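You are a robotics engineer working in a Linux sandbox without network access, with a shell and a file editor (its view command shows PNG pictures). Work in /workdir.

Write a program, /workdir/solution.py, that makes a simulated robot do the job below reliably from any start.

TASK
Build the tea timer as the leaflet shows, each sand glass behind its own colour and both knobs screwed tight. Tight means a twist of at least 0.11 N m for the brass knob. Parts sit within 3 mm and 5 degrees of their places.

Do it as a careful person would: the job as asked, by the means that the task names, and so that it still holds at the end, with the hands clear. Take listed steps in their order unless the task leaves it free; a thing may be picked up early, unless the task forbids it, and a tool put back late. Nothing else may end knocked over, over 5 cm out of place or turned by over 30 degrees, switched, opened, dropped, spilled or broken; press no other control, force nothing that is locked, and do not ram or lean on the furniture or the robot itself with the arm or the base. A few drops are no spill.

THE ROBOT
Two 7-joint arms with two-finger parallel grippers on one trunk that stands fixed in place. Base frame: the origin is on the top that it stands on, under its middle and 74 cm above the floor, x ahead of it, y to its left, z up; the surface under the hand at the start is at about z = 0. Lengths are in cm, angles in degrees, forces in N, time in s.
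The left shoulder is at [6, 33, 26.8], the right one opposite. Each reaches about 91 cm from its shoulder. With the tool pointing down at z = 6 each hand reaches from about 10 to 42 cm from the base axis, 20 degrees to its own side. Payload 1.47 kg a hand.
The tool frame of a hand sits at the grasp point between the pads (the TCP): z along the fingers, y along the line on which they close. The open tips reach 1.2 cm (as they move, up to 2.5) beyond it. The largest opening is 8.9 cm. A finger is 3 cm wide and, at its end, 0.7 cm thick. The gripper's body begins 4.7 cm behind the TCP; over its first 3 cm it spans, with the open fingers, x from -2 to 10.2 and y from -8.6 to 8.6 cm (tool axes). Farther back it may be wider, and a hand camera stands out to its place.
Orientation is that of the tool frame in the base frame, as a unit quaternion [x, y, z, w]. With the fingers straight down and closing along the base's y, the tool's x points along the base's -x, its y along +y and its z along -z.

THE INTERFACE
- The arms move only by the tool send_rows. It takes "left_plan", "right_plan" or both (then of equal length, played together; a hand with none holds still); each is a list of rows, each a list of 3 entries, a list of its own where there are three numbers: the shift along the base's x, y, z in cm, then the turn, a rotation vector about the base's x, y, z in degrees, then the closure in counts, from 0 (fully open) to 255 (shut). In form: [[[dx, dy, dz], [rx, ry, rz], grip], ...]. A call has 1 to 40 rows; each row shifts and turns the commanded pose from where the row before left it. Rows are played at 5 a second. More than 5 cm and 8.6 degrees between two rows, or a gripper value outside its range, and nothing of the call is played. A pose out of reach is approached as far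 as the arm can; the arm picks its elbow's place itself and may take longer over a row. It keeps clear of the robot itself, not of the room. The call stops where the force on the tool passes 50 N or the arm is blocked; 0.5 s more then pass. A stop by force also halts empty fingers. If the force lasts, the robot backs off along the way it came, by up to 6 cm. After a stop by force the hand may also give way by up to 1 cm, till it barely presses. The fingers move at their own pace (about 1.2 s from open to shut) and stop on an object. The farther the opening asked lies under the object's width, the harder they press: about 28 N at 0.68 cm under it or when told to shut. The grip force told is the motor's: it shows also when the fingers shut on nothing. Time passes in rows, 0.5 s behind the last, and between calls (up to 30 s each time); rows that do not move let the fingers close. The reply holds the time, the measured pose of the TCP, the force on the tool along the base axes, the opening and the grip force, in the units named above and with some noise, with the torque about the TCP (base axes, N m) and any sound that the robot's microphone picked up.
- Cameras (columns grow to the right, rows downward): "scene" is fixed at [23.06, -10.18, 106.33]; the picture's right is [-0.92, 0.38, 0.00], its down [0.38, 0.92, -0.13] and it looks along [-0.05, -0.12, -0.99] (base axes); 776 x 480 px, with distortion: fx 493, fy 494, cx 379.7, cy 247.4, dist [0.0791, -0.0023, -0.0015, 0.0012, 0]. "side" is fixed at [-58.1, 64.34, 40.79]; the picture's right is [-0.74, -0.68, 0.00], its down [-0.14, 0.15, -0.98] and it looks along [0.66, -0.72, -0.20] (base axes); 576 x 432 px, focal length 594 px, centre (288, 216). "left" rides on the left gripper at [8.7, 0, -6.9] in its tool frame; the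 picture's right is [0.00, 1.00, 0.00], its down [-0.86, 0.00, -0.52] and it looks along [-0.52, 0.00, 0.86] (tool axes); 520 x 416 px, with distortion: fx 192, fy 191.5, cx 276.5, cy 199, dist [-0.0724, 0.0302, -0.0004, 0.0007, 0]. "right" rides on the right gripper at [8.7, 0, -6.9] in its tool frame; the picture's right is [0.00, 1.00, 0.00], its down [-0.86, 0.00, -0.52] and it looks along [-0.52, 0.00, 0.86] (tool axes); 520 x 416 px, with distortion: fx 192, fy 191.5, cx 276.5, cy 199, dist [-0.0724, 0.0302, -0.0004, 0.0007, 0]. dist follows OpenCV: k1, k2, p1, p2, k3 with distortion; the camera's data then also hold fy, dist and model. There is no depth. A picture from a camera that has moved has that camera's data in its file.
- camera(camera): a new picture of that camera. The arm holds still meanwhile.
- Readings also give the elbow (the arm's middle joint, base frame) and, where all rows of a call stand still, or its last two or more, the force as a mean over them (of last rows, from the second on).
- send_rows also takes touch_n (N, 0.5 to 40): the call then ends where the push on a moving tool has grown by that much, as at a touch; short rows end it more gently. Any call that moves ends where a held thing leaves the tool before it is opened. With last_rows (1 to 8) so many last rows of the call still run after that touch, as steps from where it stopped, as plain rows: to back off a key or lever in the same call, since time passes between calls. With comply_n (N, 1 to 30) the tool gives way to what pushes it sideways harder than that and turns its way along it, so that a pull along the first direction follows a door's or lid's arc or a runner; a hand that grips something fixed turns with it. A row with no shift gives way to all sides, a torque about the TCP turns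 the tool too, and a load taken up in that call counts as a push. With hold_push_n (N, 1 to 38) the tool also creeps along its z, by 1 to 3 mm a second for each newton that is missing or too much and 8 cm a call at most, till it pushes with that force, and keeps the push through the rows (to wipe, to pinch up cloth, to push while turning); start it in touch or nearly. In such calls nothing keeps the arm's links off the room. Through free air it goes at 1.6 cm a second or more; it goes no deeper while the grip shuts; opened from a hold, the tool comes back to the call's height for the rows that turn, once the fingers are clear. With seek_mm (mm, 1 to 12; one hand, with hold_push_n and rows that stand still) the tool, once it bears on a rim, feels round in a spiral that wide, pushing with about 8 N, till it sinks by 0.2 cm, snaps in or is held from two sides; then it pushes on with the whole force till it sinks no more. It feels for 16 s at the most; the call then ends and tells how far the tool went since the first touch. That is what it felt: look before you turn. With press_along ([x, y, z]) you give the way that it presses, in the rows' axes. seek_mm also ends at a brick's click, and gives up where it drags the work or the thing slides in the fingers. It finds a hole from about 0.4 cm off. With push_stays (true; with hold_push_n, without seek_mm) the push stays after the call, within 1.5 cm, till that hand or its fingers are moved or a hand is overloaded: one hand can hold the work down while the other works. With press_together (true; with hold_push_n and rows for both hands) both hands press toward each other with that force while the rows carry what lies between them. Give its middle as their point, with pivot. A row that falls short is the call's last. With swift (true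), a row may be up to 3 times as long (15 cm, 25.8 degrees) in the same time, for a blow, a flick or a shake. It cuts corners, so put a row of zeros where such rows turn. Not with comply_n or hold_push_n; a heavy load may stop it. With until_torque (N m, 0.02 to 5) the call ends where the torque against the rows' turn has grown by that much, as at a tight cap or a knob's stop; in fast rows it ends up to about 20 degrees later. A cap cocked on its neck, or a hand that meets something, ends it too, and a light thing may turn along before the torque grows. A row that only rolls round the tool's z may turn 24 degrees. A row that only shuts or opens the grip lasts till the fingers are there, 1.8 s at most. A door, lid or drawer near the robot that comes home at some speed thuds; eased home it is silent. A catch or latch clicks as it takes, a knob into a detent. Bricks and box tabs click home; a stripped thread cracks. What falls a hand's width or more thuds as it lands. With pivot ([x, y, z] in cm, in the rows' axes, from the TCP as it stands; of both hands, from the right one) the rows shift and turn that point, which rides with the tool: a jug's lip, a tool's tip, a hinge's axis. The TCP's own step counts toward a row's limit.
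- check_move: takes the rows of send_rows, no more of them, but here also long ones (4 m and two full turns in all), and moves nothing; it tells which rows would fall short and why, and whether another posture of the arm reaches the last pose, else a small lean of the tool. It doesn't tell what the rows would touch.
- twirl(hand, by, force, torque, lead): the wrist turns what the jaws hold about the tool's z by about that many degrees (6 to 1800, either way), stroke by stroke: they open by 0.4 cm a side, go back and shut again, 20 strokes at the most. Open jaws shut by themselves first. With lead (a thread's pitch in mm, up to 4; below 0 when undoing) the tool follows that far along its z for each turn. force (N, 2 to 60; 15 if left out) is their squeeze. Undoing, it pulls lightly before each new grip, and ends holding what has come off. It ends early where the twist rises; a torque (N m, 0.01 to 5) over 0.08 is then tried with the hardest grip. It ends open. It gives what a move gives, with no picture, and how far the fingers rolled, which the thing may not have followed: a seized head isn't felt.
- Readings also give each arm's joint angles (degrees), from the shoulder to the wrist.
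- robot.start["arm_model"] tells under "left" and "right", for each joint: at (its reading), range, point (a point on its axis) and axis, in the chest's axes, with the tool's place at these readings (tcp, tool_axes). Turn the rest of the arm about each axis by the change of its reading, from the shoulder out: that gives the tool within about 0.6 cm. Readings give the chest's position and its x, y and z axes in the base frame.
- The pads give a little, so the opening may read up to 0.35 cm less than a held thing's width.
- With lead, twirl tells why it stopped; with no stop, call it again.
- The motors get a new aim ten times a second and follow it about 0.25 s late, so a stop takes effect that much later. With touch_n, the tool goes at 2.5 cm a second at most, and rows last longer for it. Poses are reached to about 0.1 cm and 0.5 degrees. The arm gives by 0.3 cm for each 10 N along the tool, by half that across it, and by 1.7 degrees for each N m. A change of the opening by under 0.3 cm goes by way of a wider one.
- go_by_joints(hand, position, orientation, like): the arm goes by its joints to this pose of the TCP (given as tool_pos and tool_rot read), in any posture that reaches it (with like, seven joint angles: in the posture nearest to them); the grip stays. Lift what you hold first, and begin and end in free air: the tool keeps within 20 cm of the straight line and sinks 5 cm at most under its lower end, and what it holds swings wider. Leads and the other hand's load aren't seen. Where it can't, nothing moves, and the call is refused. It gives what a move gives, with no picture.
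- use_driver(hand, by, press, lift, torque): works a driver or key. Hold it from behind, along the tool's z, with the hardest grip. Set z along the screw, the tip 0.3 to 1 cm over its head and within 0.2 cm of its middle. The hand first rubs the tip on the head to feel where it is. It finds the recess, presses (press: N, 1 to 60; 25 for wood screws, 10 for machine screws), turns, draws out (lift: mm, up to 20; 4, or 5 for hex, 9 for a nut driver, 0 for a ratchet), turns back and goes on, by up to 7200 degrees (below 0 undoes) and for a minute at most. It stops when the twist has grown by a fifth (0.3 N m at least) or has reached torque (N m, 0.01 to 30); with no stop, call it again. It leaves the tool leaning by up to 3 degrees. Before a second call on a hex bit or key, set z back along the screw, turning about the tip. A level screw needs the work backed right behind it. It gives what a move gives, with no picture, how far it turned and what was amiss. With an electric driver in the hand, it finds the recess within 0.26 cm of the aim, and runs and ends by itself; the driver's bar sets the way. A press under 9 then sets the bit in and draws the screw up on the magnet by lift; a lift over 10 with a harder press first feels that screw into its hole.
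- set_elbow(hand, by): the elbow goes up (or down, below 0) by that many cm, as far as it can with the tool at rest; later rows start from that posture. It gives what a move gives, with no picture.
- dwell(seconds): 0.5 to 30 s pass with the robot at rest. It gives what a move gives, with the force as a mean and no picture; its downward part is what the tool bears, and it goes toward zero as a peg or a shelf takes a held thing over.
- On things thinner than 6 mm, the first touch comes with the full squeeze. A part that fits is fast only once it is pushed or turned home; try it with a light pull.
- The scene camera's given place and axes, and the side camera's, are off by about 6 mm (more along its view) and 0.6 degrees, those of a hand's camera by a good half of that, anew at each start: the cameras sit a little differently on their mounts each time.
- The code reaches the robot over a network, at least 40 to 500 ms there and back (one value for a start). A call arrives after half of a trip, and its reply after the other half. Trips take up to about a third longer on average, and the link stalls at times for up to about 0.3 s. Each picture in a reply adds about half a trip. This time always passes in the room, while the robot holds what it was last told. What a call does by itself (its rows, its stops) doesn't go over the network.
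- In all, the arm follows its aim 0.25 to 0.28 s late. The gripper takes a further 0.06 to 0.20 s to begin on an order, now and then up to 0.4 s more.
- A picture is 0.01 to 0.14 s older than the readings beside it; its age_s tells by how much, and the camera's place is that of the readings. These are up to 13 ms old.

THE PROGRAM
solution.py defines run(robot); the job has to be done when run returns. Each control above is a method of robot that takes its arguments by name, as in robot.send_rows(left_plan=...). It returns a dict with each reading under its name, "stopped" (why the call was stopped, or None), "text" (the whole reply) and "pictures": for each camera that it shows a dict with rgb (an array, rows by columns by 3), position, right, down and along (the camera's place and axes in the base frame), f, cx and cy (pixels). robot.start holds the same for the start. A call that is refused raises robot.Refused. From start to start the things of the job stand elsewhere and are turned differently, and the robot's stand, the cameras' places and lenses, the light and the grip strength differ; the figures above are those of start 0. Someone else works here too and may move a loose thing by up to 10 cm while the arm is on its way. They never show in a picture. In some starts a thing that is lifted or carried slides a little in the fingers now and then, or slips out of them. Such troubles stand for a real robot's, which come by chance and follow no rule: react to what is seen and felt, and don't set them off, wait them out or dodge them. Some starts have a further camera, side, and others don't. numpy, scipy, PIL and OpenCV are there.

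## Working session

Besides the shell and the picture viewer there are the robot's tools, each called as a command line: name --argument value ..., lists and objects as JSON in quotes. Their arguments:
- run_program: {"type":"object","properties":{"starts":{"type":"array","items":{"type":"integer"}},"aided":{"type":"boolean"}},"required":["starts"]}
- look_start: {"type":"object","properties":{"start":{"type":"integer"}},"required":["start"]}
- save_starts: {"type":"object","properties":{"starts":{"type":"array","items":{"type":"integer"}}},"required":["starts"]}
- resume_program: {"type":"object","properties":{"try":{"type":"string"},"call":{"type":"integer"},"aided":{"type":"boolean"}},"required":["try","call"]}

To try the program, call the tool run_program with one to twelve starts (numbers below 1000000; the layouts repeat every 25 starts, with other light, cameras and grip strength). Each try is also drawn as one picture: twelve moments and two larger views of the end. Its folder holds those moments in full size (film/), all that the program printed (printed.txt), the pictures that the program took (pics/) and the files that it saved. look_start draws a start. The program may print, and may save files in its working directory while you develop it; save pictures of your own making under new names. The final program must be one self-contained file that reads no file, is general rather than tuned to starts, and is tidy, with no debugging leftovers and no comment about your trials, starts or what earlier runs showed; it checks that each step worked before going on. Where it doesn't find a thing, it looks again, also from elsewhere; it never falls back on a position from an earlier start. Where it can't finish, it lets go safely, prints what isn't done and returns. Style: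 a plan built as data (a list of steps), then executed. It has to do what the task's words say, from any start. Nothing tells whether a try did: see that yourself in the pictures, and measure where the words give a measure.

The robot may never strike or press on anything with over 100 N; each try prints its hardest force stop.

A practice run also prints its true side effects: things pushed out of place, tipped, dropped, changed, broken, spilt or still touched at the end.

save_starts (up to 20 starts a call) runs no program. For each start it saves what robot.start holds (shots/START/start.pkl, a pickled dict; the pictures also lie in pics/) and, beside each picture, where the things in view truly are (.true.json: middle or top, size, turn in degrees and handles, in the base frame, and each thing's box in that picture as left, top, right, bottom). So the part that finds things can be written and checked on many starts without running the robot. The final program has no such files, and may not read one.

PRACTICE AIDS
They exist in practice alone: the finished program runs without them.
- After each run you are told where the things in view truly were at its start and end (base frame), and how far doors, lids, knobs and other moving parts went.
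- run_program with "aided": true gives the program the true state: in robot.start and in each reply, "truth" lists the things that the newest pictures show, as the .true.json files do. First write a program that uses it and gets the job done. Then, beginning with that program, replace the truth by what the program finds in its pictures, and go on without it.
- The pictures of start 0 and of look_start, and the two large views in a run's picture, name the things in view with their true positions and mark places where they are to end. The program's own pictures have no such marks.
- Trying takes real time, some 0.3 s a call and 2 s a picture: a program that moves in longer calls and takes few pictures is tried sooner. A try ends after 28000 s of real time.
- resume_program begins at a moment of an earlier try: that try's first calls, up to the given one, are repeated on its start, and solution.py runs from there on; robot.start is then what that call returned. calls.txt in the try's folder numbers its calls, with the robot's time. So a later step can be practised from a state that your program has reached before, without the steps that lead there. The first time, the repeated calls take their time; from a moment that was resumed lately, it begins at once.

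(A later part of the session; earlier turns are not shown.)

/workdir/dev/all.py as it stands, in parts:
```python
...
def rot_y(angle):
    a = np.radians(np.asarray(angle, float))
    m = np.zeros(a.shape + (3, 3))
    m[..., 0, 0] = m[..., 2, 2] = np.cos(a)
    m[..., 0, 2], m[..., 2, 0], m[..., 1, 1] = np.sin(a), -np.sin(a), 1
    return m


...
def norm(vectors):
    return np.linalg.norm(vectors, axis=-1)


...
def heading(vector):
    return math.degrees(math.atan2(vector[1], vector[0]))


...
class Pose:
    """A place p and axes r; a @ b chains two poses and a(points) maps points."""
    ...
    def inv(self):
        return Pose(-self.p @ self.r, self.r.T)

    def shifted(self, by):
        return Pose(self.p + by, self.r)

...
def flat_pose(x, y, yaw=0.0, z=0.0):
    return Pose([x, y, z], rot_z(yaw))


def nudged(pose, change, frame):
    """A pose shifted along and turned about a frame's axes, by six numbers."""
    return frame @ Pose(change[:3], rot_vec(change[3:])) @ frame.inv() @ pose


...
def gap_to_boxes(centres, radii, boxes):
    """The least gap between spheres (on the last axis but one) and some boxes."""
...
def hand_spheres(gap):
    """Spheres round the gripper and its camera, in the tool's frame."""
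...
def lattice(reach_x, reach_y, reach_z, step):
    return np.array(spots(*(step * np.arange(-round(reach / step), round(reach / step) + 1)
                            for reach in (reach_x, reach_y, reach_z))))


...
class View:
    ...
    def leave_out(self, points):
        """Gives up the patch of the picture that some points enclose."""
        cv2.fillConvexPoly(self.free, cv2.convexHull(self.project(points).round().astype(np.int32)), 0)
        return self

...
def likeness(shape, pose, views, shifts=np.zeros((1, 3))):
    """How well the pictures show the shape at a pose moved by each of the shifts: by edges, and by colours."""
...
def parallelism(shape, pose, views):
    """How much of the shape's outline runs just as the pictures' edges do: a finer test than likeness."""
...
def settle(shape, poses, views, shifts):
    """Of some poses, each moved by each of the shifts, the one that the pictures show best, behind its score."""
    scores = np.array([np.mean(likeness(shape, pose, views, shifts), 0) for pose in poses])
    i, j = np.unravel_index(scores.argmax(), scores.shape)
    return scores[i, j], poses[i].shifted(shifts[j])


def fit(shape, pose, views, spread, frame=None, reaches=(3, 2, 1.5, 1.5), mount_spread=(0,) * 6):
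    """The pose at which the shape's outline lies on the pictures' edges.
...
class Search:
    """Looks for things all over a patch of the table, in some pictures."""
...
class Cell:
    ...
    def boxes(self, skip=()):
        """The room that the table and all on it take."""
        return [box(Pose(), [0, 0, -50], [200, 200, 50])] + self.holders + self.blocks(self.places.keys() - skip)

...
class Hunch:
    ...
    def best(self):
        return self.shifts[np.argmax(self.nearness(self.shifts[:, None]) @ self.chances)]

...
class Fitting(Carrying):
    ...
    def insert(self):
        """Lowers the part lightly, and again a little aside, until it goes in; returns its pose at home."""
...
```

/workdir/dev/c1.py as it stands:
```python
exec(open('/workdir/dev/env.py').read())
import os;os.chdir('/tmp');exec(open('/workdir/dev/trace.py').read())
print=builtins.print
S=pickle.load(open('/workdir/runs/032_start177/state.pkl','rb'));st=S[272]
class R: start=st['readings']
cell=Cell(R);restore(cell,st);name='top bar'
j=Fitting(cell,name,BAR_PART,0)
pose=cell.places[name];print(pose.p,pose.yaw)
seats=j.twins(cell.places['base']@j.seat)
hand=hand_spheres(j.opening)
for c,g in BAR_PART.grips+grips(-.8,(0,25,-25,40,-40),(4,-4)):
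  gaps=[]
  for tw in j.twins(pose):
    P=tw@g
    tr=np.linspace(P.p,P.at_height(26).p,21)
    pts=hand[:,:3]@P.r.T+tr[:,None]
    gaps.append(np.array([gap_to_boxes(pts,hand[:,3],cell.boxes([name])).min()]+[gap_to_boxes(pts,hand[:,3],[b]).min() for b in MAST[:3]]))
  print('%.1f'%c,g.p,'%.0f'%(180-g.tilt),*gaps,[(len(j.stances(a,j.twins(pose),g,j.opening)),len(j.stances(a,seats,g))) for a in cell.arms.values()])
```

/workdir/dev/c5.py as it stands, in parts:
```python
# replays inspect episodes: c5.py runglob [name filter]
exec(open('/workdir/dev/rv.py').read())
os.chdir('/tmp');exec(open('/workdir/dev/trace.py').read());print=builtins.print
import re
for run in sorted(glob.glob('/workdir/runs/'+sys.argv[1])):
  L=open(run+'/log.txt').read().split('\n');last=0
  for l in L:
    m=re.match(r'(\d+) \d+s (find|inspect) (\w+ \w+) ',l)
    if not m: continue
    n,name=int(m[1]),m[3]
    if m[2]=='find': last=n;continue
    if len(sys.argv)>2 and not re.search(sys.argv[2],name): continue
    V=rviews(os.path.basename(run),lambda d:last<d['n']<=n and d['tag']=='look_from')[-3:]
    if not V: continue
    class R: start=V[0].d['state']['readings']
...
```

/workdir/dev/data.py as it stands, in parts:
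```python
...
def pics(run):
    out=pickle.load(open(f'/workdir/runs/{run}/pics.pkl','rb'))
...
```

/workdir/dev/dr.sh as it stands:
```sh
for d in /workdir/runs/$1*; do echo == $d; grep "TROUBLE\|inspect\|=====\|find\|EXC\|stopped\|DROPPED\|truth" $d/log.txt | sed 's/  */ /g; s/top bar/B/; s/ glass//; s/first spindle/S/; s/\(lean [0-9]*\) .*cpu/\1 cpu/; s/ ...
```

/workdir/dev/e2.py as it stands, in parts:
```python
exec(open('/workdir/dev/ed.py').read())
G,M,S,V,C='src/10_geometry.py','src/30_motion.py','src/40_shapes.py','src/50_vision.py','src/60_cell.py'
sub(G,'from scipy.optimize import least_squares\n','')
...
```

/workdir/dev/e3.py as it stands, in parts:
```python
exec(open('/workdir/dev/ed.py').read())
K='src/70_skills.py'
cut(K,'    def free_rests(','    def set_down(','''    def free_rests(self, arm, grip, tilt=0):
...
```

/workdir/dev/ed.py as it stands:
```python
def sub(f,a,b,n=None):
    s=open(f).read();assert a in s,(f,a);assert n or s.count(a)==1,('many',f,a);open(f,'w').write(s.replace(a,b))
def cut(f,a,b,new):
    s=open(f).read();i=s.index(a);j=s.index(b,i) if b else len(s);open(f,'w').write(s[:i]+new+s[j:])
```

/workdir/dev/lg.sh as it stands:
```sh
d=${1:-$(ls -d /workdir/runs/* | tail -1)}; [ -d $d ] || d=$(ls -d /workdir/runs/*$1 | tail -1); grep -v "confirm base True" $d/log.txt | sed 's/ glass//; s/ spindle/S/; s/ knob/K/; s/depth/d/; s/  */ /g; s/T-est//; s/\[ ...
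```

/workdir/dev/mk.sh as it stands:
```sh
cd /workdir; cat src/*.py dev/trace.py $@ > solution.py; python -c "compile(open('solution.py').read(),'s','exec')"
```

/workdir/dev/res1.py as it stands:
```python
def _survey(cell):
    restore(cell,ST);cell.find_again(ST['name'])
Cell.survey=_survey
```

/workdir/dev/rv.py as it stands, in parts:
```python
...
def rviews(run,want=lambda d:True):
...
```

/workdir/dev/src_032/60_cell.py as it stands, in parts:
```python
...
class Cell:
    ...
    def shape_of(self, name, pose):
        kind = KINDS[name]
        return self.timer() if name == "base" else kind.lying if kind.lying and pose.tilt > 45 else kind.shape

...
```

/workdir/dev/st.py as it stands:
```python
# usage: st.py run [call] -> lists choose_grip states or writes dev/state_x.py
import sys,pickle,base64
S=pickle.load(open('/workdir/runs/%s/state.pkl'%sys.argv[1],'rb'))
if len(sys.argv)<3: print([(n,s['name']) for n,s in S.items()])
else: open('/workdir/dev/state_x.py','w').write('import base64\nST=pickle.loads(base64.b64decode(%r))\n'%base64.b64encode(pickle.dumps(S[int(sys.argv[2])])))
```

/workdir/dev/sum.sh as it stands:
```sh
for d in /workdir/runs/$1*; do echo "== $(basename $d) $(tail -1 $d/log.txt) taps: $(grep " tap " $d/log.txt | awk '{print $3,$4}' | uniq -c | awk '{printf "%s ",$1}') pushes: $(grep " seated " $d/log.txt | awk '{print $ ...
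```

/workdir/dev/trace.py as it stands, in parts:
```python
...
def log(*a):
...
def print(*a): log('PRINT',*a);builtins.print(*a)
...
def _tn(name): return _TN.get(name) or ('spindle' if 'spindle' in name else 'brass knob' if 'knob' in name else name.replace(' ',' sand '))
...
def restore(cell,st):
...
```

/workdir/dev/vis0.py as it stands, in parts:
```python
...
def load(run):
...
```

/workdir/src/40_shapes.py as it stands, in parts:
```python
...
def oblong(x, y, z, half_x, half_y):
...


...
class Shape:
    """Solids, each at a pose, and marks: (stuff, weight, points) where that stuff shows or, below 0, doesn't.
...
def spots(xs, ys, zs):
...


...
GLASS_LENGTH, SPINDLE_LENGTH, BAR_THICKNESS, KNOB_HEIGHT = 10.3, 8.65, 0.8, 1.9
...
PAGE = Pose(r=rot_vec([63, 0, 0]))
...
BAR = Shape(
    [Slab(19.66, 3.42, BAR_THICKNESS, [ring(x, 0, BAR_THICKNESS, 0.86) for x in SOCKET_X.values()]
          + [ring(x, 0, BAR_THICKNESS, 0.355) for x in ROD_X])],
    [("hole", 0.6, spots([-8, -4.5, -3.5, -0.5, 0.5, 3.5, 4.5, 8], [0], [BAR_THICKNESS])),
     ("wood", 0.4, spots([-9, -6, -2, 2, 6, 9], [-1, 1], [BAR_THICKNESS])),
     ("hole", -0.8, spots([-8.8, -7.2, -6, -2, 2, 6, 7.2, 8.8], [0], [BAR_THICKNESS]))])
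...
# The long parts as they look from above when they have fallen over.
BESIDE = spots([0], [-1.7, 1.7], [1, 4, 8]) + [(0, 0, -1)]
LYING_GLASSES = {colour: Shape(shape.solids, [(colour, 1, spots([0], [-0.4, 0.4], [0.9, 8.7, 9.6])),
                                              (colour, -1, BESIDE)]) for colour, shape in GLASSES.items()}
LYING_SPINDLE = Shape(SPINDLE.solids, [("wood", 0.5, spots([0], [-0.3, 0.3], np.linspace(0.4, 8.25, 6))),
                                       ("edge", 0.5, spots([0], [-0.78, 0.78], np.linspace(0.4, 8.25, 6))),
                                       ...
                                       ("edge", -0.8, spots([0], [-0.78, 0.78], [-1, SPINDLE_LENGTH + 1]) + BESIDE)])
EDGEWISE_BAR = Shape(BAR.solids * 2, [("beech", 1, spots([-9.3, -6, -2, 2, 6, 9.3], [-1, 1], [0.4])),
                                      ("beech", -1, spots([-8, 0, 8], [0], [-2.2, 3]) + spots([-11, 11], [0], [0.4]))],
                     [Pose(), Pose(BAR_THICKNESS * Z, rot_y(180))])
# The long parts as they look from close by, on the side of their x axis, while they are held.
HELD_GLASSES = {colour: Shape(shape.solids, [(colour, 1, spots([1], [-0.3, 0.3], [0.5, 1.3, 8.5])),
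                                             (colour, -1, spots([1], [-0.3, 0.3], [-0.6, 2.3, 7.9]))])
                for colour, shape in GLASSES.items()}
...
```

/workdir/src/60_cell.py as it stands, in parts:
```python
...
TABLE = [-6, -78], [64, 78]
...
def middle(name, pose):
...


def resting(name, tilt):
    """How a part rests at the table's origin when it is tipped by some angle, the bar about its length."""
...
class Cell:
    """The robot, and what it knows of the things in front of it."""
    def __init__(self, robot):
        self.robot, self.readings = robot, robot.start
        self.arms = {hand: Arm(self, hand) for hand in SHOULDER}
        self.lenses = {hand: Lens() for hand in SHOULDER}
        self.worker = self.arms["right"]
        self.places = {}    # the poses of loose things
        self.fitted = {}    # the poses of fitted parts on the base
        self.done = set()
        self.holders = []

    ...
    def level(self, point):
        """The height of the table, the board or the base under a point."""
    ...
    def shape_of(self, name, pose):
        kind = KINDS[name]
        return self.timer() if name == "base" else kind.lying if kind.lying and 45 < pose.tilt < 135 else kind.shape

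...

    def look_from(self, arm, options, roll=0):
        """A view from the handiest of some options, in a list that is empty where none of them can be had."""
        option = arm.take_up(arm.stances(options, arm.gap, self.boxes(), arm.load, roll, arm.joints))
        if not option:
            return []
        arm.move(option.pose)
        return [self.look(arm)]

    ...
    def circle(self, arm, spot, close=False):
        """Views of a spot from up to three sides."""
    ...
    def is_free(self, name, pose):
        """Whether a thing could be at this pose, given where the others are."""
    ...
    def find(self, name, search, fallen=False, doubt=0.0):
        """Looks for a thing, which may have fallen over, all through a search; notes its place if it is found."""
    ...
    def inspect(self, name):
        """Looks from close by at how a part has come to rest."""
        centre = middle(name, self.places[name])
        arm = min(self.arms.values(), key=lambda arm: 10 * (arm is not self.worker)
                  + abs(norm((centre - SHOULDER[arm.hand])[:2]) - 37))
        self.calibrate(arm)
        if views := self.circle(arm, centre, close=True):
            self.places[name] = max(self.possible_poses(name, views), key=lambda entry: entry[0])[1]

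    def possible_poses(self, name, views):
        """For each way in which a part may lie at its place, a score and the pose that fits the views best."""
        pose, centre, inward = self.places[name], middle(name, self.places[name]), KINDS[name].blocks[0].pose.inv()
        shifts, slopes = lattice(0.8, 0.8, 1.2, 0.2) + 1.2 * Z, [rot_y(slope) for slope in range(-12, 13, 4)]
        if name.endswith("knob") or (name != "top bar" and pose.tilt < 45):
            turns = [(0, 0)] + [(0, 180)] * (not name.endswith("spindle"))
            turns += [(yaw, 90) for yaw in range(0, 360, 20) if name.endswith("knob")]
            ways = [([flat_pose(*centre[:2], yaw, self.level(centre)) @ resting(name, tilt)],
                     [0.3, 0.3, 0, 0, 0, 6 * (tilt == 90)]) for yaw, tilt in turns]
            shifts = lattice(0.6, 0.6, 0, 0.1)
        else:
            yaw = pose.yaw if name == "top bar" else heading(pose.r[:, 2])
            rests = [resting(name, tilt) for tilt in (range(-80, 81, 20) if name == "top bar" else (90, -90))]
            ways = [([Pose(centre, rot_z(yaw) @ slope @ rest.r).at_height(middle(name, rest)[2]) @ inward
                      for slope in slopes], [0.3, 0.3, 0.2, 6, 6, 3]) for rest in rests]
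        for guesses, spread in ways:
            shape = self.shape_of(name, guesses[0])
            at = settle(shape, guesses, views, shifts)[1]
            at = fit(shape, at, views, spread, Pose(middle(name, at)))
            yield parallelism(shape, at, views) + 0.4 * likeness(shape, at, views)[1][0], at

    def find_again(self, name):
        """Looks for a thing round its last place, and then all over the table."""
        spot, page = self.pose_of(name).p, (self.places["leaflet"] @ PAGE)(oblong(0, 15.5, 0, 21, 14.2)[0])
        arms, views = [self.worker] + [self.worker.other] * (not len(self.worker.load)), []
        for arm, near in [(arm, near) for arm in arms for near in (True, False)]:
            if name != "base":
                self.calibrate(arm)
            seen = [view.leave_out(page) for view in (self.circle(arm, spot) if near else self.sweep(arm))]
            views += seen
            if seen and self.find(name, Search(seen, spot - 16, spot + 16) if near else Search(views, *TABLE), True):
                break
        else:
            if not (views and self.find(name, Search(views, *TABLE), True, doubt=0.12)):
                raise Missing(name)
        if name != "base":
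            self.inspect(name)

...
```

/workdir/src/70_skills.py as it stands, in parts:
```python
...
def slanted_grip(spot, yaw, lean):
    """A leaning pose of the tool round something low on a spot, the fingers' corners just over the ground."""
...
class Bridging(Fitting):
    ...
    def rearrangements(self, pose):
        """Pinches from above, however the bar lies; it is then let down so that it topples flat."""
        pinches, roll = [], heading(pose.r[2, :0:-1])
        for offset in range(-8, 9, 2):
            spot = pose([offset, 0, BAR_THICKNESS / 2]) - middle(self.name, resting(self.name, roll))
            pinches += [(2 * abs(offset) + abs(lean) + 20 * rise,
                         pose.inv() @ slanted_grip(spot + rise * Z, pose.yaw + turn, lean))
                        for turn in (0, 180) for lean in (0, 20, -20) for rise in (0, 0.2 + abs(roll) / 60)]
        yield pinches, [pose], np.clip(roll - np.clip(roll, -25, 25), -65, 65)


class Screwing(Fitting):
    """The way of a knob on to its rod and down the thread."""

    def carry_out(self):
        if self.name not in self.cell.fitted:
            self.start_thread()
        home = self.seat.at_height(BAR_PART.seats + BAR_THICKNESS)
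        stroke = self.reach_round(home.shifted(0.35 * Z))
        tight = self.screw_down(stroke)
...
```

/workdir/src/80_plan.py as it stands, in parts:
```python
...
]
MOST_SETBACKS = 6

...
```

View /workdir/pics/a.png

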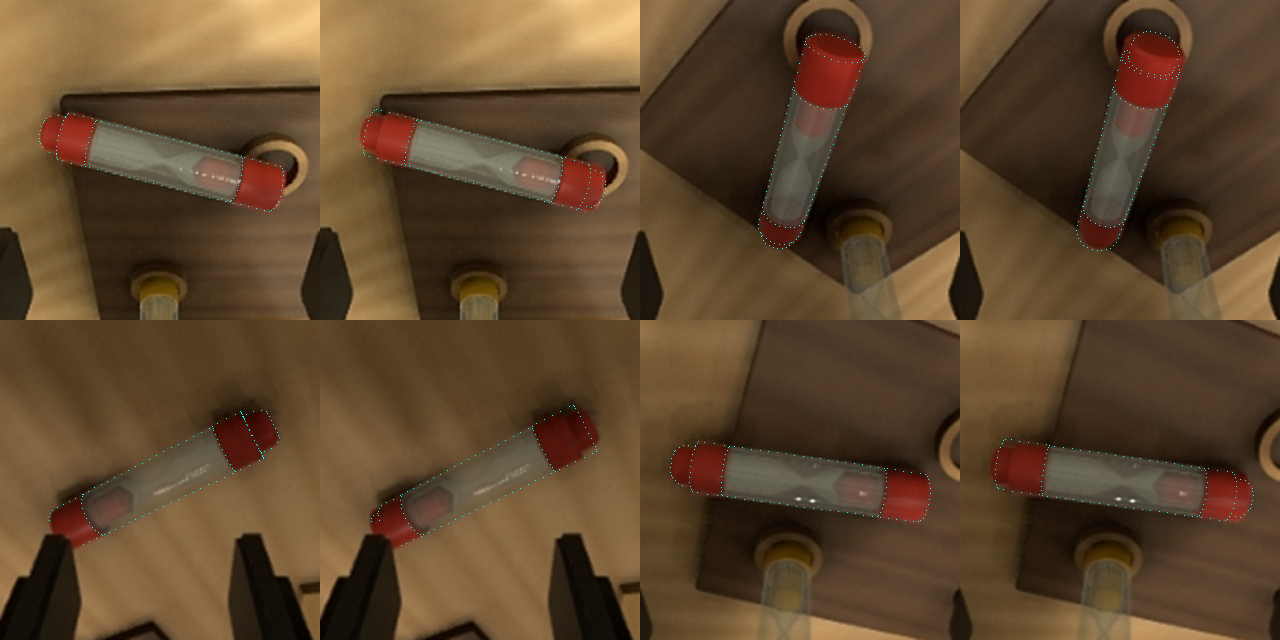

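```bash
cd /workdir && python - <<'E'
import sys;sys.path.insert(0,'dev')
from ed import *
f='src/60_cell.py'
cut(f,'''        if views := self.circle(arm, centre, close=True):''','''    def find_again''','''        if views := self.circle(arm, centre, close=True):
            self.places[name] = max(self.possible_poses(name, views), key=lambda entry: entry[0])[1]

    def ways_to_rest(self, name):
        """How a part may lie at its place, flat or propped up: poses, their shifts, and how far off they may be."""
        pose, centre, is_bar = self.places[name], middle(name, self.places[name]), name == "top bar"
        tumbles = [(0, 180)] + [(yaw, 90) for yaw in range(0, 360, 20)] if name.endswith("knob") else []
        for yaw, tilt in [(pose.yaw, 0)] + tumbles:
            yield ([flat_pose(*centre[:2], yaw, self.level(centre)) @ resting(name, tilt)],
                   lattice(0.6, 0.6, 0, 0.1), [0.3, 0.3, 0, 0, 0, 6 * (is_bar or tilt == 90)])
        under = flat_pose(*centre[:2], pose.yaw if is_bar else heading(pose.r[:, 2]), 1.2)
        for rest in [resting(name, tilt) for tilt in (range(-80, 81, 20) if is_bar else [90, -90] * (pose.tilt > 45))]:
            yield ([under @ nudged(rest, [0, 0, 0, 0, slope, 0], Pose(middle(name, rest)))
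                    for slope in range(-12, 13, 4)], lattice(0.8, 0.8, 1.2, 0.2), [0.3, 0.3, 0.2, 6, 6, 3])

    def possible_poses(self, name, views):
        """For each way in which a part may rest, a score and the pose that fits the views best."""
        for guesses, shifts, spread in self.ways_to_rest(name):
            shape = self.shape_of(name, guesses[0])
            pose = settle(shape, guesses, views, shifts)[1]
            pose = fit(shape, pose, views, spread, Pose(middle(name, pose)))
            yield parallelism(shape, pose, views) + 0.4 * likeness(shape, pose, views)[1][0] - spread[2] / 4, pose

''')
sub(f,'kind.lying and 45 < pose.tilt < 135 else','kind.lying and pose.tilt > 45 else')
f='src/40_shapes.py'
sub(f,'BESIDE = spots([0], [-1.7, 1.7], [1, 4, 8]) + [(0, 0, -1)]','BESIDE = spots([0], [-1.7, 1.7], [1, 4, 8])')
sub(f,'[0.9, 8.7, 9.6]','[0.8, 1.4, 8.9, 9.5]')
E
cat > dev/c7.py <<'E'
# replays find episodes
exec(open('/workdir/dev/rv.py').read())
os.chdir('/tmp');exec(open('/workdir/dev/trace.py').read());print=builtins.print
import re
for run in sorted(glob.glob('/workdir/runs/'+sys.argv[1])):
  L=open(run+'/log.txt').read().split('\n');last=0
  for l in L:
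    m=re.match(r'(\d+) \d+s (\S+) ?(\w+ \w+)?',l)
    if not m: continue
    n,name=int(m[1]),m[3];lo=last
    if m[2] in('find','inspect','DROPPED','TROUBLE','confirm'): last=n
    if m[2]!='find' or not re.search(sys.argv[2],name): continue
    V=rviews(os.path.basename(run),lambda d:lo<d['n']<=n and d['tag']=='look_from')
    if not V or len(V)>3 and len(sys.argv)<4: continue
    class R: start=V[0].d['state']['readings']
    cell=Cell(R);restore(cell,V[-1].d['state']);cell.T=sum([v.T for v in V],[])
    spot=cell.places[name].p;page=(cell.places["leaflet"] @ PAGE)(oblong(0, 15.5, 0, 21, 14.2)[0])
    for v in V: v.leave_out(page)
    S=Search(V,spot-16,spot+16) if len(V)<=3 else Search(V,*TABLE);rest=resting(name,90)
    F=sorted([e for lv in (0,.9) for e in S.find(cell.shape_of(name,rest),rest.shifted(lv*Z),range(0,360,6)) if cell.is_free(name,e[1])],key=lambda e:-e[0])
    T=[t for t in cell.T if t['name']==_tn(name) and 45<t['tilt']<135]
    d=[(s,min([norm(middle(name,p)-t['centre']) for t in T],default=99)) for s,p in F]
    print(run[-3:],n,len(V),len(T),'true',['%.2f/%.1f'%e for e in d if e[1]<1.5][:1],'false',['%.2f/%.1f'%e for e in d if e[1]>=1.5][:2])
E
python dev/c7.py '034*' spindle all; python dev/c5.py '034*' | grep "top bar\|glass" | cut -c1-110; python dev/c5.py '029*' | cut -c1-110
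```

```text
217 134 3 3 true ['0.76/0.2'] false ['0.54/19.2', '0.46/2.3']
217 150 4 4 true ['0.76/0.1'] false ['0.57/14.2', '0.54/16.7']
217 198 5 5 true ['0.75/0.2'] false ['0.60/13.5', '0.57/19.3']
217 224 4 4 true ['0.67/0.3'] false ['0.60/12.5', '0.54/16.8']
217 274 3 3 true ['0.72/0.1'] false ['0.53/19.8', '0.48/12.6']
217 290 4 4 true ['0.76/0.1'] false ['0.56/14.0', '0.55/19.2']
217 320 5 5 true ['0.77/0.1'] false ['0.60/13.8', '0.60/12.5']
217 493 3 3 true ['0.79/0.1'] false ['0.54/20.4', '0.52/20.0']
217 509 4 4 true ['0.76/0.1'] false ['0.55/13.9', '0.53/21.3']
217 539 5 5 true ['0.76/0.1'] false ['0.60/21.9', '0.60/13.9']
218 158 3 3 true ['0.70/0.1'] false ['0.47/17.5', '0.44/13.9']
218 179 5 5 true ['0.71/0.1'] false ['0.51/16.7', '0.49/16.4']
218 193 3 3 true ['0.76/0.1'] false ['0.56/12.2', '0.51/20.3']
218 214 5 5 true ['0.75/0.1'] false ['0.55/15.5', '0.54/15.5']
218 228 3 3 true ['0.73/0.3'] false ['0.51/17.2', '0.45/12.2']
218 249 5 5 true ['0.73/0.1'] false ['0.60/15.4', '0.50/16.4']
218 265 3 3 true ['0.75/0.1'] false ['0.52/17.1', '0.49/16.0']
218 331 3 3 true ['0.70/0.6'] false ['0.54/13.8', '0.45/20.8']
218 393 3 0 true [] false ['0.56/99.0', '0.51/99.0']
218 451 3 3 true ['0.49/0.7'] false ['0.47/8.3', '0.45/4.6']
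220 158 3 3 true ['0.60/0.8'] false ['0.41/20.9', '0.40/12.5']
220 174 4 4 true ['0.64/0.3'] false ['0.55/13.1', '0.51/21.1']
220 203 5 5 true ['0.62/0.8'] false ['0.58/13.2', '0.57/21.8']
224 157 3 0 true [] false ['0.50/99.0', '0.49/99.0']
217 99 red glass 3 0 0 T-est [-0.05  0.02 -0.05] tilt 0 ['1.09/0'] 0s
217 381 top bar 3 20 -126 T-est [0.02 0.01 0.01] tilt 20 ['1.12/20', '1.12/20', '1.12/20'] 7s
217 440 top bar 3 26 -129 T-est [-0.    0.    0.03] tilt 154 ['1.13/26', '1.12/26', '1.12/27'] 6s
218 123 red glass 3 96 47 T-est [-0.03 -0.07  0.12] tilt 96 ['0.96/96', '0.79/84', '0.09/0'] 1s
218 522 top bar 3 1 -9 T-est [ 0.   -0.06  0.04] tilt 0 ['1.18/1', '1.18/2', '1.18/1'] 6s
218 582 top bar 3 13 -2 T-est [-0.06  0.03 -0.04] tilt 13 ['1.15/13', '1.15/14', '1.14/14'] 6s
218 647 red glass 3 0 0 T-est [ 0.05  0.13 -0.05] tilt 180 ['0.88/0'] 0s
220 122 red glass 3 96 107 T-est [ 0.03 -0.05  0.01] tilt 96 ['0.96/96', '0.83/83', '0.15/0'] 1s
220 249 top bar 3 0 0 T-est [ 0.06 -0.12  0.  ] tilt 180 ['0.97/0', '0.96/2', '0.96/3'] 7s
220 320 red glass 3 90 -180 T-est [ 0.01 -0.03  0.01] tilt 90 ['0.88/90', '0.75/89', '0.13/0'] 1s
220 386 red glass 3 0 0 T-est [-0.01  0.08 -0.05] tilt 180 ['0.83/0'] 0s
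224 122 red glass 3 91 81 T-est [ 0.04 -0.03 -0.02] tilt 90 ['0.95/91', '0.84/89', '0.11/0'] 1s
224 237 top bar 3 0 -167 T-est [-0.05  0.02  0.01] tilt 0 ['1.19/0', '1.19/0', '1.19/1'] 7s
224 281 top bar 3 0 0 T-est [0.07 0.13 0.  ] tilt 0 ['0.93/0', '0.92/2', '0.92/1'] 7s
224 351 red glass 3 0 0 T-est [-0.01 -0.02 -0.05] tilt 180 ['0.83/0'] 0s
152 144 first knob 3 90 -157 T-est [ 0.03  0.06 -0.04] tilt 87 ['0.90/90', '0.88/90', '0.85/0'] 1s
152 205 first knob 3 90 -59 T-est [ 0.02  0.06 -0.04] tilt 87 ['0.96/90', '0.90/90', '0.86/90'] 1s
152 287 second knob 3 90 37 T-est [ 0.07 -0.   -0.04] tilt 87 ['0.95/90', '0.88/90', '0.88/90'] 1s
165 100 first knob 3 0 0 T-est [0.06 0.01 0.05] tilt 0 ['1.26/0', '0.77/90', '0.77/90'] 1s
165 161 first knob 3 90 92 T-est [ 0.01 -0.06 -0.04] tilt 90 ['0.93/90', '0.92/90', '0.89/90'] 1s
165 223 second knob 3 0 0 T-est [-0.01 -0.    0.05] tilt 87 ['0.97/0', '0.97/90', '0.95/90'] 1s
165 285 second knob 3 0 0 T-est [-0.03 -0.04  0.05] tilt 0 ['1.23/0', '0.78/90', '0.75/90'] 1s
165 346 second knob 3 0 0 T-est [ 0.03 -0.01  0.05] tilt 90 ['0.93/0', '0.91/90', '0.90/90'] 1s
166 102 first knob 3 90 91 T-est [ 0.02 -0.09 -0.04] tilt 90 ['1.04/90', '1.00/90', '0.89/0'] 1s
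166 167 first knob 3 0 0 T-est [-0.01  0.02  0.05] tilt 0 ['1.24/0', '0.81/90', '0.77/90'] 1s
166 228 first knob 3 0 0 T-est [ 0.04 -0.04  0.05] tilt 0 ['1.24/0', '0.79/90', '0.78/180'] 1s
166 290 second knob 3 0 0 T-est [-0.03  0.04  0.05] tilt 0 ['1.25/0', '0.83/180', '0.79/90'] 1s
166 362 second knob 2 90 151 T-est [-0.06  0.04 -0.04] tilt 87 ['1.00/90', '0.98/90', '0.95/0'] 1s
167 104 first knob 3 180 0 T-est [0.05 0.06 0.05] tilt 180 ['0.96/180', '0.88/0', '0.84/90'] 1s
167 157 first knob 3 180 0 T-est [0.04 0.05 0.05] tilt 180 ['0.93/180', '0.92/0', '0.81/90'] 1s
168 105 first knob 3 90 -173 T-est [-0.03  0.05 -0.04] tilt 87 ['0.98/90', '0.94/90', '0.87/0'] 1s
168 150 second knob 2 0 0 T-est [-0.1   0.04  0.05] tilt 0 ['1.23/0', '1.05/180', '0.83/90'] 1s
168 209 second knob 3 90 -77 T-est [-0.04 -0.02 -0.04] tilt 90 ['0.97/90', '0.95/90', '0.84/0'] 1s
```

```bash
cd /workdir && python - <<'E'
import sys;sys.path.insert(0,'dev')
from ed import *
sub('src/60_cell.py',' + 0.4 * likeness(shape, pose, views)[1][0] - spread',' - spread')
sub('src/40_shapes.py','[("wood", 0.5, spots([0], [-0.3, 0.3]','[("wood", 0.35, spots([0], [-0.3, 0.3]')
E
python dev/c7.py '034*' spindle all | awk '{print $1,$2,$6,$8}' | tr '\n' ';'; echo; python dev/c5.py '034*' "bar" | cut -c1-110; python dev/c5.py '029*' | awk '{printf "%s>%s ",$6,$(NF-4)}'
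```

```text
217 134 ['0.69/0.2'] ['0.46/19.2',;217 150 ['0.69/0.1'] ['0.49/14.2',;217 198 ['0.68/0.2'] ['0.53/13.5',;217 224 ['0.59/0.3'] ['0.53/12.5',;217 274 ['0.64/0.1'] ['0.45/19.8',;217 290 ['0.68/0.1'] ['0.48/14.0',;217 320 ['0.69/0.1'] ['0.53/13.7',;217 493 ['0.71/0.1'] ['0.47/20.4',;217 509 ['0.68/0.1'] ['0.47/13.9',;217 539 ['0.69/0.1'] ['0.52/13.9',;218 158 ['0.62/0.1'] ['0.42/20.4',;218 179 ['0.64/0.1'] ['0.43/16.7',;218 193 ['0.68/0.1'] ['0.50/12.1',;218 214 ['0.67/0.1'] ['0.48/15.5',;218 228 ['0.66/0.3'] ['0.43/17.2',;218 249 ['0.65/0.1'] ['0.53/15.4',;218 265 ['0.68/0.1'] ['0.45/17.1',;218 331 ['0.63/0.6'] ['0.48/13.8',;218 393 [] ['0.48/99.0',;218 451 ['0.41/0.7'] ['0.39/9.6',;220 158 ['0.52/0.8'] ['0.34/20.9',;220 174 ['0.57/0.3'] ['0.48/13.1',;220 203 ['0.55/0.8'] ['0.54/20.9',;224 157 [] ['0.43/99.0',;
217 381 top bar 3 20 -126 T-est [0.02 0.01 0.01] tilt 20 ['0.73/20', '0.73/20', '0.73/20'] 7s
217 440 top bar 3 26 -129 T-est [-0.    0.    0.03] tilt 154 ['0.76/26', '0.75/26', '0.75/27'] 6s
218 522 top bar 3 1 -9 T-est [ 0.   -0.06  0.04] tilt 0 ['0.79/1', '0.79/2', '0.79/1'] 7s
218 582 top bar 3 13 -2 T-est [-0.06  0.03 -0.04] tilt 13 ['0.75/13', '0.75/14', '0.75/14'] 7s
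220 249 top bar 3 0 0 T-est [ 0.06 -0.12  0.  ] tilt 180 ['0.60/0', '0.59/3', '0.59/2'] 7s
224 237 top bar 3 0 -167 T-est [-0.05  0.02  0.01] tilt 0 ['0.79/0', '0.79/0', '0.79/1'] 7s
224 281 top bar 3 0 0 T-est [0.07 0.13 0.  ] tilt 0 ['0.57/0', '0.56/2', '0.55/1'] 7s
90>87 90>87 90>87 0>0 90>90 90>87 0>0 90>90 90>90 0>0 0>0 0>0 90>87 180>180 180>180 90>87 0>0 90>90 
```

```bash
cd /workdir && sed -i 's/^for c,g in .*/for c,g in BAR_PART.grips:/' dev/c1.py && python dev/c1.py | grep -v "\[(0, .), (0, .)\]"; python dev/st.py 032_start197; python - <<'E'
import pickle,base64
P=pickle.load(open('/workdir/runs/032_start197/pics.pkl','rb'))
d=[d for d in P if d['n']==273][0]
open('/workdir/dev/state_x.py','w').write('import base64\nST=pickle.loads(base64.b64decode(%r))\n'%base64.b64encode(pickle.dumps(dict(d['state'],name='top bar'))))
E
sh dev/mk.sh dev/state_x.py dev/res1.py
```

```text
[ 9.95 -1.62  2.1 ] 90.07131035949094
5.0 [-3.91  0.    1.91] 12 [0.59 2.73 0.84 4.32] [ 0.59  1.45 -1.55  1.75] [(0, 2), (1, 0)]
5.0 [3.91 0.   1.91] 12 [ 0.59  1.45 -1.55  1.75] [0.59 2.73 0.84 4.32] [(0, 2), (1, 0)]
33.8 [5.  0.  2.6] 0 [ 0.39  1.84 -1.63  1.77] [0.39 3.48 1.33 4.34] [(0, 2), (1, 0)]
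33.8 [-5.   0.   2.6] 0 [0.39 3.48 1.32 4.34] [ 0.39  1.84 -1.63  1.77] [(1, 2), (1, 0)]
45.8 [-5.51  0.    2.86] 12 [0.44 3.72 2.39 5.74] [ 0.44  2.   -0.66  2.93] [(0, 2), (1, 0)]
45.8 [5.51 0.   2.86] 12 [ 0.44  2.   -0.66  2.93] [0.44 3.72 2.39 5.74] [(0, 2), (1, 0)]
56.9 [-3.54  0.    3.  ] 25 [1.58 2.55 0.2  4.97] [ 1.58  1.55 -0.89  2.27] [(0, 2), (1, 0)]
58.8 [-6.04  0.    3.  ] 25 [0.48 4.03 2.58 6.56] [ 0.48  2.2  -0.3   4.3 ] [(0, 2), (1, 0)]
56.9 [3.54 0.   3.  ] 25 [ 1.58  1.55 -0.89  2.27] [1.58 2.55 0.2  4.97] [(0, 2), (1, 0)]
[(39, 'green glass'), (74, 'red glass'), (128, 'yellow glass'), (161, 'first spindle'), (204, 'second spindle'), (243, 'top bar')]
```

resume_program --try "032_start197" --call 273 --aided true

```text
start 197: the program ran to its end; ended at 2644 s after 1041 calls; force stops 0; side effects: none; picture: runs/035_start197/film.png
truly, at the start (base frame, cm): timer base middle [19.3, 2.7, 6.3], turned 70.0 degrees; green sand glass middle [23.9, 21.4, 6.0], turned -165.0 degrees; red sand glass middle [30.2, 28.8, 6.0], turned -165.0 degrees; yellow sand glass middle [21.0, 32.0, 6.0], turned -165.0 degrees; top bar middle [23.1, -25.6, 2.5], turned -86.0 degrees; spindle middle [34.7, -18.8, 5.2], turned -176.0 degrees; spindle middle [35.6, -30.7, 5.2], turned -176.0 degrees; brass knob middle [29.4, -21.7, 1.9], turned -176.0 degrees; brass knob middle [31.8, -32.1, 1.9], turned -151.0 degrees; tea timer leaflet middle [53.1, -9.0, 13.3], turned -95.0 degrees; spindle board middle [29.1, -25.2, 1.5], turned -86.0 degrees
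truly, at the end (base frame, cm): timer base middle [18.9, 2.7, 6.3], turned 68.0 degrees; green sand glass middle [16.9, -0.7, 6.5], turned 175.0 degrees; red sand glass middle [18.4, 2.9, 6.5], turned -175.0 degrees; yellow sand glass middle [19.9, 6.6, 6.5], turned 83.0 degrees; top bar middle [18.4, 3.0, 11.2], turned 68.0 degrees; spindle middle [15.4, -4.4, 6.5], turned -153.0 degrees; spindle middle [21.3, 10.3, 6.5], turned -134.0 degrees; brass knob middle [15.4, -4.4, 12.6], turned -59.0 degrees; brass knob middle [21.3, 10.3, 12.6], turned -67.0 degrees; spindle board middle [29.1, -25.2, 1.5], turned -86.0 degrees; sand glass board middle [25.8, 27.6, 0.9], turned -75.0 degrees
All steps are done.
```

```bash
cd /workdir && sh dev/dr.sh 035; sh dev/sum.sh 035 0; sh dev/lg.sh 035_start197 150 | grep "top bar\|base" | sed -n 8,60p
```

```text
== /workdir/runs/035_start197
9 find B True [.63 .23] [28.76 -22.62 2.29] 55.00  [-.13 .11 .08] tilt 118
33 inspect B [28.33 -22.46 2.61] 62.16 179.11  [-.03 -.04 -.01] tilt 118
33 ===== B right lean 62 cpu 25
45 TROUBLE the B isn't where it should be
60 find B True [.52 .68] [27.9 -22.49 1.69] 85.00  [-.1 -0. .87] tilt 114
84 inspect B [28.21 -22.48 2.62] 65.16 178.82  [-.01 -.02 -.02] tilt 114
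84 ===== B right lean 65 cpu 14
125 find B True [.45 .69] [27.72 -44.53 .72] 25.00  [-.13 -.11 .42] tilt 133
149 inspect B [27.5 -44.49 1.52] 46.50 123.23  [0. -.01 -.02] tilt 133
149 ===== B right lean 47 cpu 17
158 TROUBLE the B isn't where it should be
172 find B True [.46 .7 ] [27.43 -44.76 .72] 25.00  [.17 .12 .42] tilt 133
196 inspect B [27.52 -44.53 1.54] 46.64 123.49  [-.02 .03 -.04] tilt 133
196 ===== B right lean 47 cpu 16
236 find B True [.58 .67] [27.52 -46.14 1.69] 85.00  [.86 .81 -.13] tilt 130
260 inspect B [28.54 -44.98 1.54] 48.46 60.23  [.06 -.02 .06] tilt 130
260 ===== B right lean 48 cpu 10
269 TROUBLE the B isn't where it should be
284 find B True [.48 .89] [28.72 -44.6 .72] 25.00  [-.03 -.25 .52] tilt 130
308 inspect B [28.56 -44.98 1.59] 50.12 60.64  [.04 -.02 .01] tilt 130
308 ===== B right lean 50 cpu 9
342 find B True [.52 .67] [46.1 24.54 1.69] 85.00  [.3 .01 -.13] tilt 128
368 inspect B [46.63 24.64 1.45] 59.90 59.89  [-.03 .26 .15] tilt 128
368 ===== B left lean 60 cpu 12
378 TROUBLE the B isn't where it should be
392 find B True [.53 .76] [46.39 24.57 1.39] 55.00  [.04 .05 -.02] tilt 128
416 inspect B [46.63 24.86 1.58] 52.49 59.70  [-.03 .04 .02] tilt 128
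416 ===== B left lean 52 cpu 19
455 find B True [.47 .89] [43.51 35.85 .72] 25.00  [-.34 .05 .52] tilt 128
479 inspect B [43.04 35.88 1.57] 52.57 -.88  [-.04 .02 .03] tilt 128
479 ===== B left lean 53 cpu 12
517 find B True [.48 .9 ] [43.41 35.84 .72] 25.00  [-.34 .05 .52] tilt 128
541 inspect B [42.91 35.89 1.54] 52.00 -3.63  [-.01 .01 .06] tilt 128
541 ===== B left lean 52 cpu 12
579 find B True [.47 .88] [43.56 35.95 .72] 25.00  [-.29 .05 .52] tilt 128
603 inspect B [43.1 35.95 1.6 ] 52.22 -.13  [0. .05 0. ] tilt 128
603 ===== B left lean 52 cpu 11
641 find B True [.6 .88] [42.12 36.1 .72] 25.00  [.21 -.1 .82] tilt 154
665 inspect B [42.51 36.04 1.88] 25.45 -.56  [-.01 -.04 .02] tilt 154
665 ===== B left lean 0 cpu 1
708 ===== first knob left lean 0 cpu 4
718 TROUBLE the first knob isn't where it should be
733 find first knob False
755 find first knob True [.91 .96] [42.08 36.03 0. ] .00  [-.08 -.03 .05] tilt 0
781 inspect first knob [42.01 36.03 .95] .00 .00  [-.01 -.03 .05] tilt 0
781 ===== first knob left lean 0 cpu 3
920 ===== second knob right lean 0 cpu 3
== 035_start197 1041 2644s end taps: 2 11 1  pushes: 3 
84 630s ===== top bar right lean 65 [-.01 -.85 .79] 6.47 [-8. -51. 22. 142. 17. 87. 96.] cpu 14
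94 669s confirm top bar True [.62 .6] d [.01 -.04] .2  [-.03 .02 -.02] tilt 114
125 727s find top bar True [.45 .69] [27.72 -44.53 .72] 25.00  [-.13 -.11 .42] tilt 133
149 767s inspect top bar [27.5 -44.49 1.52] 46.50 123.23  [0. -.01 -.02] tilt 133
149 767s ===== top bar right lean 47 [.01 .83 1.19] 4.63 [5. -51. -21. 142. -16. 87. -42.] cpu 17
158 802s confirm top bar False [.67 .21] d [0. 0.] .0  [0. -.01 -.02] tilt 133
158 802s TROUBLE the top bar isn't where it should be
172 822s find top bar True [.46 .7] [27.43 -44.76 .72] 25.00  [.17 .12 .42] tilt 133
196 863s inspect top bar [27.52 -44.53 1.54] 46.64 123.49  [-.02 .03 -.04] tilt 133
196 863s ===== top bar right lean 47 [-0. .83 1.18] 4.81 [-56. -50. 19. 142. 14. 86. 101.] cpu 16
206 901s confirm top bar True [.61 .32] d [0. .01] .1  [-.02 .02 -.04] tilt 133
236 956s find top bar True [.58 .67] [27.52 -46.14 1.69] 85.00  [.86 .81 -.13] tilt 130
260 998s inspect top bar [28.54 -44.98 1.54] 48.46 60.23  [.06 -.02 .06] tilt 130
260 998s ===== top bar right lean 48 [-.06 .83 1.14] 3.67 [-59. -49. 21. 142. 15. 86. -14.] cpu 10
269 1027s confirm top bar False [.39 .73] d [0. 0.] .0  [.06 -.02 .06] tilt 130
269 1027s TROUBLE the top bar isn't where it should be
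284 1048s find top bar True [.48 .89] [28.72 -44.6 .72] 25.00  [-.03 -.25 .52] tilt 130
308 1090s inspect top bar [28.56 -44.98 1.59] 50.12 60.64  [.04 -.02 .01] tilt 130
308 1090s ===== top bar right lean 50 [0. -.84 1.1] 3.74 [11. -52. -25. 141. -20. 88. -155.] cpu 9
318 1121s confirm top bar True [.61 .49] d [-.02 -.02] .1  [.07 -0. .01] tilt 130
342 1172s find top bar True [.52 .67] [46.1 24.54 1.69] 85.00  [.3 .01 -.13] tilt 128
368 1218s inspect top bar [46.63 24.64 1.45] 59.90 59.89  [-.03 .26 .15] tilt 128
368 1218s ===== top bar left lean 60 [-0. .85 .89] 4.23 [10. -12. 2. 118. 0. 74. -19.] cpu 12
378 1250s confirm top bar False [.41 .6] d [0. 0.] .0  [-.03 .26 .15] tilt 128
378 1250s TROUBLE the top bar isn't where it should be
392 1272s find top bar True [.53 .76] [46.39 24.57 1.39] 55.00  [.04 .05 -.02] tilt 128
416 1313s inspect top bar [46.63 24.86 1.58] 52.49 59.70  [-.03 .04 .02] tilt 128
416 1313s ===== top bar left lean 52 [0. .84 1.04] 4.64 [9. -13. 3. 118. 1. 74. 161.] cpu 19
426 1358s confirm top bar True [.59 .49] d [-.01 .05] .1  [-.02 -0. .02] tilt 128
455 1413s find top bar True [.47 .89] [43.51 35.85 .72] 25.00  [-.34 .05 .52] tilt 128
479 1454s inspect top bar [43.04 35.88 1.57] 52.57 -.88  [-.04 .02 .03] tilt 128
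479 1454s ===== top bar left lean 53 [-0. -.84 1.04] 3.11 [0. -21. -4. 126. -2. 75. -94.] cpu 12
488 1486s confirm top bar True [.57 .55] d [.01 -.01] .1  [-.05 .03 .03] tilt 128
517 1541s find top bar True [.48 .9] [43.41 35.84 .72] 25.00  [-.34 .05 .52] tilt 128
541 1583s inspect top bar [42.91 35.89 1.54] 52.00 -3.63  [-.01 .01 .06] tilt 128
541 1583s ===== top bar left lean 52 [.01 -.84 1.06] 3.31 [-19. -22. 12. 126. 5. 75. 77.] cpu 12
550 1614s confirm top bar True [.56 .57] d [.03 .03] .0  [-.04 -.02 .06] tilt 128
579 1668s find top bar True [.47 .88] [43.56 35.95 .72] 25.00  [-.29 .05 .52] tilt 128
603 1709s inspect top bar [43.1 35.95 1.6] 52.22 -.13  [0. .05 0.] tilt 128
603 1709s ===== top bar left lean 52 [-0. -.84 1.05] 2.96 [4. -21. -8. 126. -3. 75. -92.] cpu 11
612 1739s confirm top bar True [.57 .5] d [.01 .01] .0  [-.01 .03 0.] tilt 128
641 1792s find top bar True [.6 .88] [42.12 36.1 .72] 25.00  [.21 -.1 .82] tilt 154
665 1833s inspect top bar [42.51 36.04 1.88] 25.45 -.56  [-.01 -.04 .02] tilt 154
665 1833s ===== top bar left lean 0 [0. 0. 2.6] 1.39 [-13. 2. 10. 102. -2. 102. 86.] cpu 1
674 1853s confirm top bar True [.73 .83] d [0. .01] .1  [-.02 -.05 .02] tilt 154
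688 1874s top bar in hand .63 .64 [.06 -0. -.04] [-0. .05 .07]  [-.01 -.02 -.16] tilt 179
691 1879s top bar in hand .74 .74 [.03 -.01 -.01] [-0. -.31 .01]  [-.01 .03 -.12] tilt 179
693 1883s top bar tap [0. 0.] d -.06 at [-.05 .04]  [-.02 -.06 -.16] tilt 179
695 1888s top bar tap [.04 0.] d .63 at [.03 -.07]  [.04 -0. -.17] tilt 179
696 1889s top bar seated [-.07 -.08 .93] [0. 0.]  [-.04 -.04 -.08] tilt 179
698 1892s top bar side [.1 -2.1 -0.]  [-.03 0. -.16] tilt 179
699 1894s top bar seated [-.01 -.02 .89] [0. 0.]  [.05 -0. -.14] tilt 179
701 1897s top bar side [-.14 -.29 -0.]  [.04 .02 -.13] tilt 179
```

```bash
cd /workdir && python - <<'E'
import sys;sys.path.insert(0,'dev')
from ed import *
f='src/70_skills.py'
cut(f,'''        pinches, roll = [], heading''','class Screwing','''        roll, shut, things = heading(pose.r[2, :0:-1]), hand_spheres(BAR_THICKNESS), self.cell.boxes([self.name])
        under = middle(self.name, pose) - middle(self.name, resting(self.name, roll))
        tools = [(2 * abs(offset) + abs(lean) + 20 * rise,
                  slanted_grip(under + offset * pose.r[:, 0] + rise * Z, pose.yaw + turn, lean))
                 for offset in range(-8, 9, 2) for turn in (0, 180) for lean in (0, 20, -20)
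                 for rise in (0, 0.2 + abs(roll) / 60)]
        pinches = [(cost, pose.inv() @ tool) for cost, tool in tools
                   if gap_to_boxes(tool(shut[:, :3]) + 0.5 * Z, shut[:, 3], things) > 0.4]
        yield pinches, [pose], np.clip(roll - np.clip(roll, -25, 25), -65, 65)


''')
f='src/40_shapes.py'
cut(f,'EDGEWISE_BAR =','# The long parts as they look from close','''EDGEWISE_BAR = Shape(
    BAR.solids * 2,
    [(stuff, 0.45, spots([-9.3, -6, -2, 2, 6, 9.3], [-1, 1], [0.4])) for stuff in ("wood", "beech")]
    + [("beech", -0.45, spots([-8, 0, 8], [0], [-2.2, 3]) + spots([-11, 11], [0], [0.4]))],
    [Pose(), Pose(BAR_THICKNESS * Z, rot_y(180))])
''')
sub('src/80_plan.py','MOST_SETBACKS = 6','MOST_SETBACKS = 8')
E
sed -i 's/rest=resting(name,90)/rest=resting(name,90 if "bar" not in name else 55)/' dev/c7.py; python dev/c7.py '035*' bar | awk '{print $1,$2,$6,$8}' | tr '\n' ';'; sh dev/mk.sh
```

```text
197 9 ['0.61/1.0'] ['0.54/3.3',;197 60 [] ['0.49/6.7',;197 125 ['0.63/0.2'] ['0.54/3.8',;197 172 ['0.64/0.1'] ['0.53/3.9',;197 236 ['0.63/1.0'] ['0.54/3.2',;197 284 ['0.57/0.6'] ['0.48/3.3',;197 342 ['0.64/0.1'] ['0.46/6.6',;197 392 ['0.66/0.1'] ['0.52/3.8',;197 455 ['0.58/0.5'] ['0.49/3.9',;197 517 ['0.56/0.5'] ['0.49/3.9',;197 579 ['0.58/0.4'] ['0.49/3.9',;197 641 [] ['0.48/99.0',;
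```

run_program --starts '[177,202]' --aided true

```text
start 177: the program ran to its end; ended at 1204 s after 606 calls; force stops 0; side effects: none; picture: runs/036_start177/film.png
truly, at the start (base frame, cm): timer base middle [20.3, 21.7, 6.3], turned 82.0 degrees; green sand glass middle [11.4, 44.2, 6.0], turned 176.0 degrees; red sand glass middle [19.8, 49.1, 6.0], turned 176.0 degrees; yellow sand glass middle [12.2, 55.1, 6.0], turned 176.0 degrees; top bar middle [10.0, -1.5, 2.5], turned -90.0 degrees; spindle middle [22.0, 4.5, 5.2], turned 180.0 degrees; spindle middle [22.0, -7.5, 5.2], turned 180.0 degrees; brass knob middle [16.5, 2.0, 1.9], turned 180.0 degrees; brass knob middle [14.3, -15.1, 1.0], turned -159.0 degrees; tea timer leaflet middle [38.9, 27.9, 13.3], turned -90.0 degrees; sand glass board middle [15.3, 49.4, 0.9], turned -94.0 degrees
truly, at the end (base frame, cm): timer base middle [20.2, 21.9, 6.3], turned 81.0 degrees; green sand glass middle [19.0, 18.1, 6.5], turned 123.0 degrees; red sand glass middle [19.6, 21.9, 6.5], turned 92.0 degrees; yellow sand glass middle [20.2, 25.9, 6.5], turned 92.0 degrees; top bar middle [19.6, 22.0, 11.2], turned -99.0 degrees; spindle middle [18.4, 14.2, 6.5], turned -159.0 degrees; spindle middle [20.9, 29.8, 6.5], turned -176.0 degrees; brass knob middle [20.8, 29.8, 12.6], turned 143.0 degrees; brass knob middle [18.4, 14.2, 12.6], turned -141.0 degrees; sand glass board middle [15.3, 49.4, 0.9], turned -94.0 degrees; tea timer leaflet middle [38.9, 27.9, 13.3], turned -90.0 degrees
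All steps are done.

start 202: the program ran to its end; ended at 1182 s after 602 calls; force stops 0; side effects: none; picture: runs/036_start202/film.png
truly, at the start (base frame, cm): timer base middle [20.3, 21.7, 6.3], turned 82.0 degrees; green sand glass middle [11.4, 44.2, 6.0], turned 176.0 degrees; red sand glass middle [19.8, 49.1, 6.0], turned 176.0 degrees; yellow sand glass middle [12.2, 55.1, 6.0], turned 176.0 degrees; top bar middle [10.0, -1.5, 2.5], turned -90.0 degrees; spindle middle [22.0, 4.5, 5.2], turned 180.0 degrees; spindle middle [22.0, -7.5, 5.2], turned 180.0 degrees; brass knob middle [16.5, 2.0, 1.9], turned 180.0 degrees; brass knob middle [14.3, -15.1, 1.0], turned -159.0 degrees; tea timer leaflet middle [38.9, 27.9, 13.3], turned -90.0 degrees; spindle board middle [16.0, -1.5, 1.5], turned -90.0 degrees; sand glass board middle [15.3, 49.4, 0.9], turned -94.0 degrees
truly, at the end (base frame, cm): timer base middle [20.2, 21.6, 6.3], turned 85.0 degrees; green sand glass middle [19.2, 17.7, 6.5], turned 126.0 degrees; red sand glass middle [19.6, 21.6, 6.5], turned 96.0 degrees; yellow sand glass middle [19.9, 25.6, 6.5], turned 95.0 degrees; top bar middle [19.6, 21.6, 11.2], turned -95.0 degrees; spindle middle [18.9, 13.7, 6.5], turned 174.0 degrees; spindle middle [20.2, 29.6, 6.5], turned -80.0 degrees; brass knob middle [20.2, 29.5, 12.6], turned -102.0 degrees; brass knob middle [18.9, 13.8, 12.6], turned 123.0 degrees; sand glass board middle [15.3, 49.4, 0.9], turned -94.0 degrees; tea timer leaflet middle [38.9, 27.9, 13.3], turned -90.0 degrees
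All steps are done.
```

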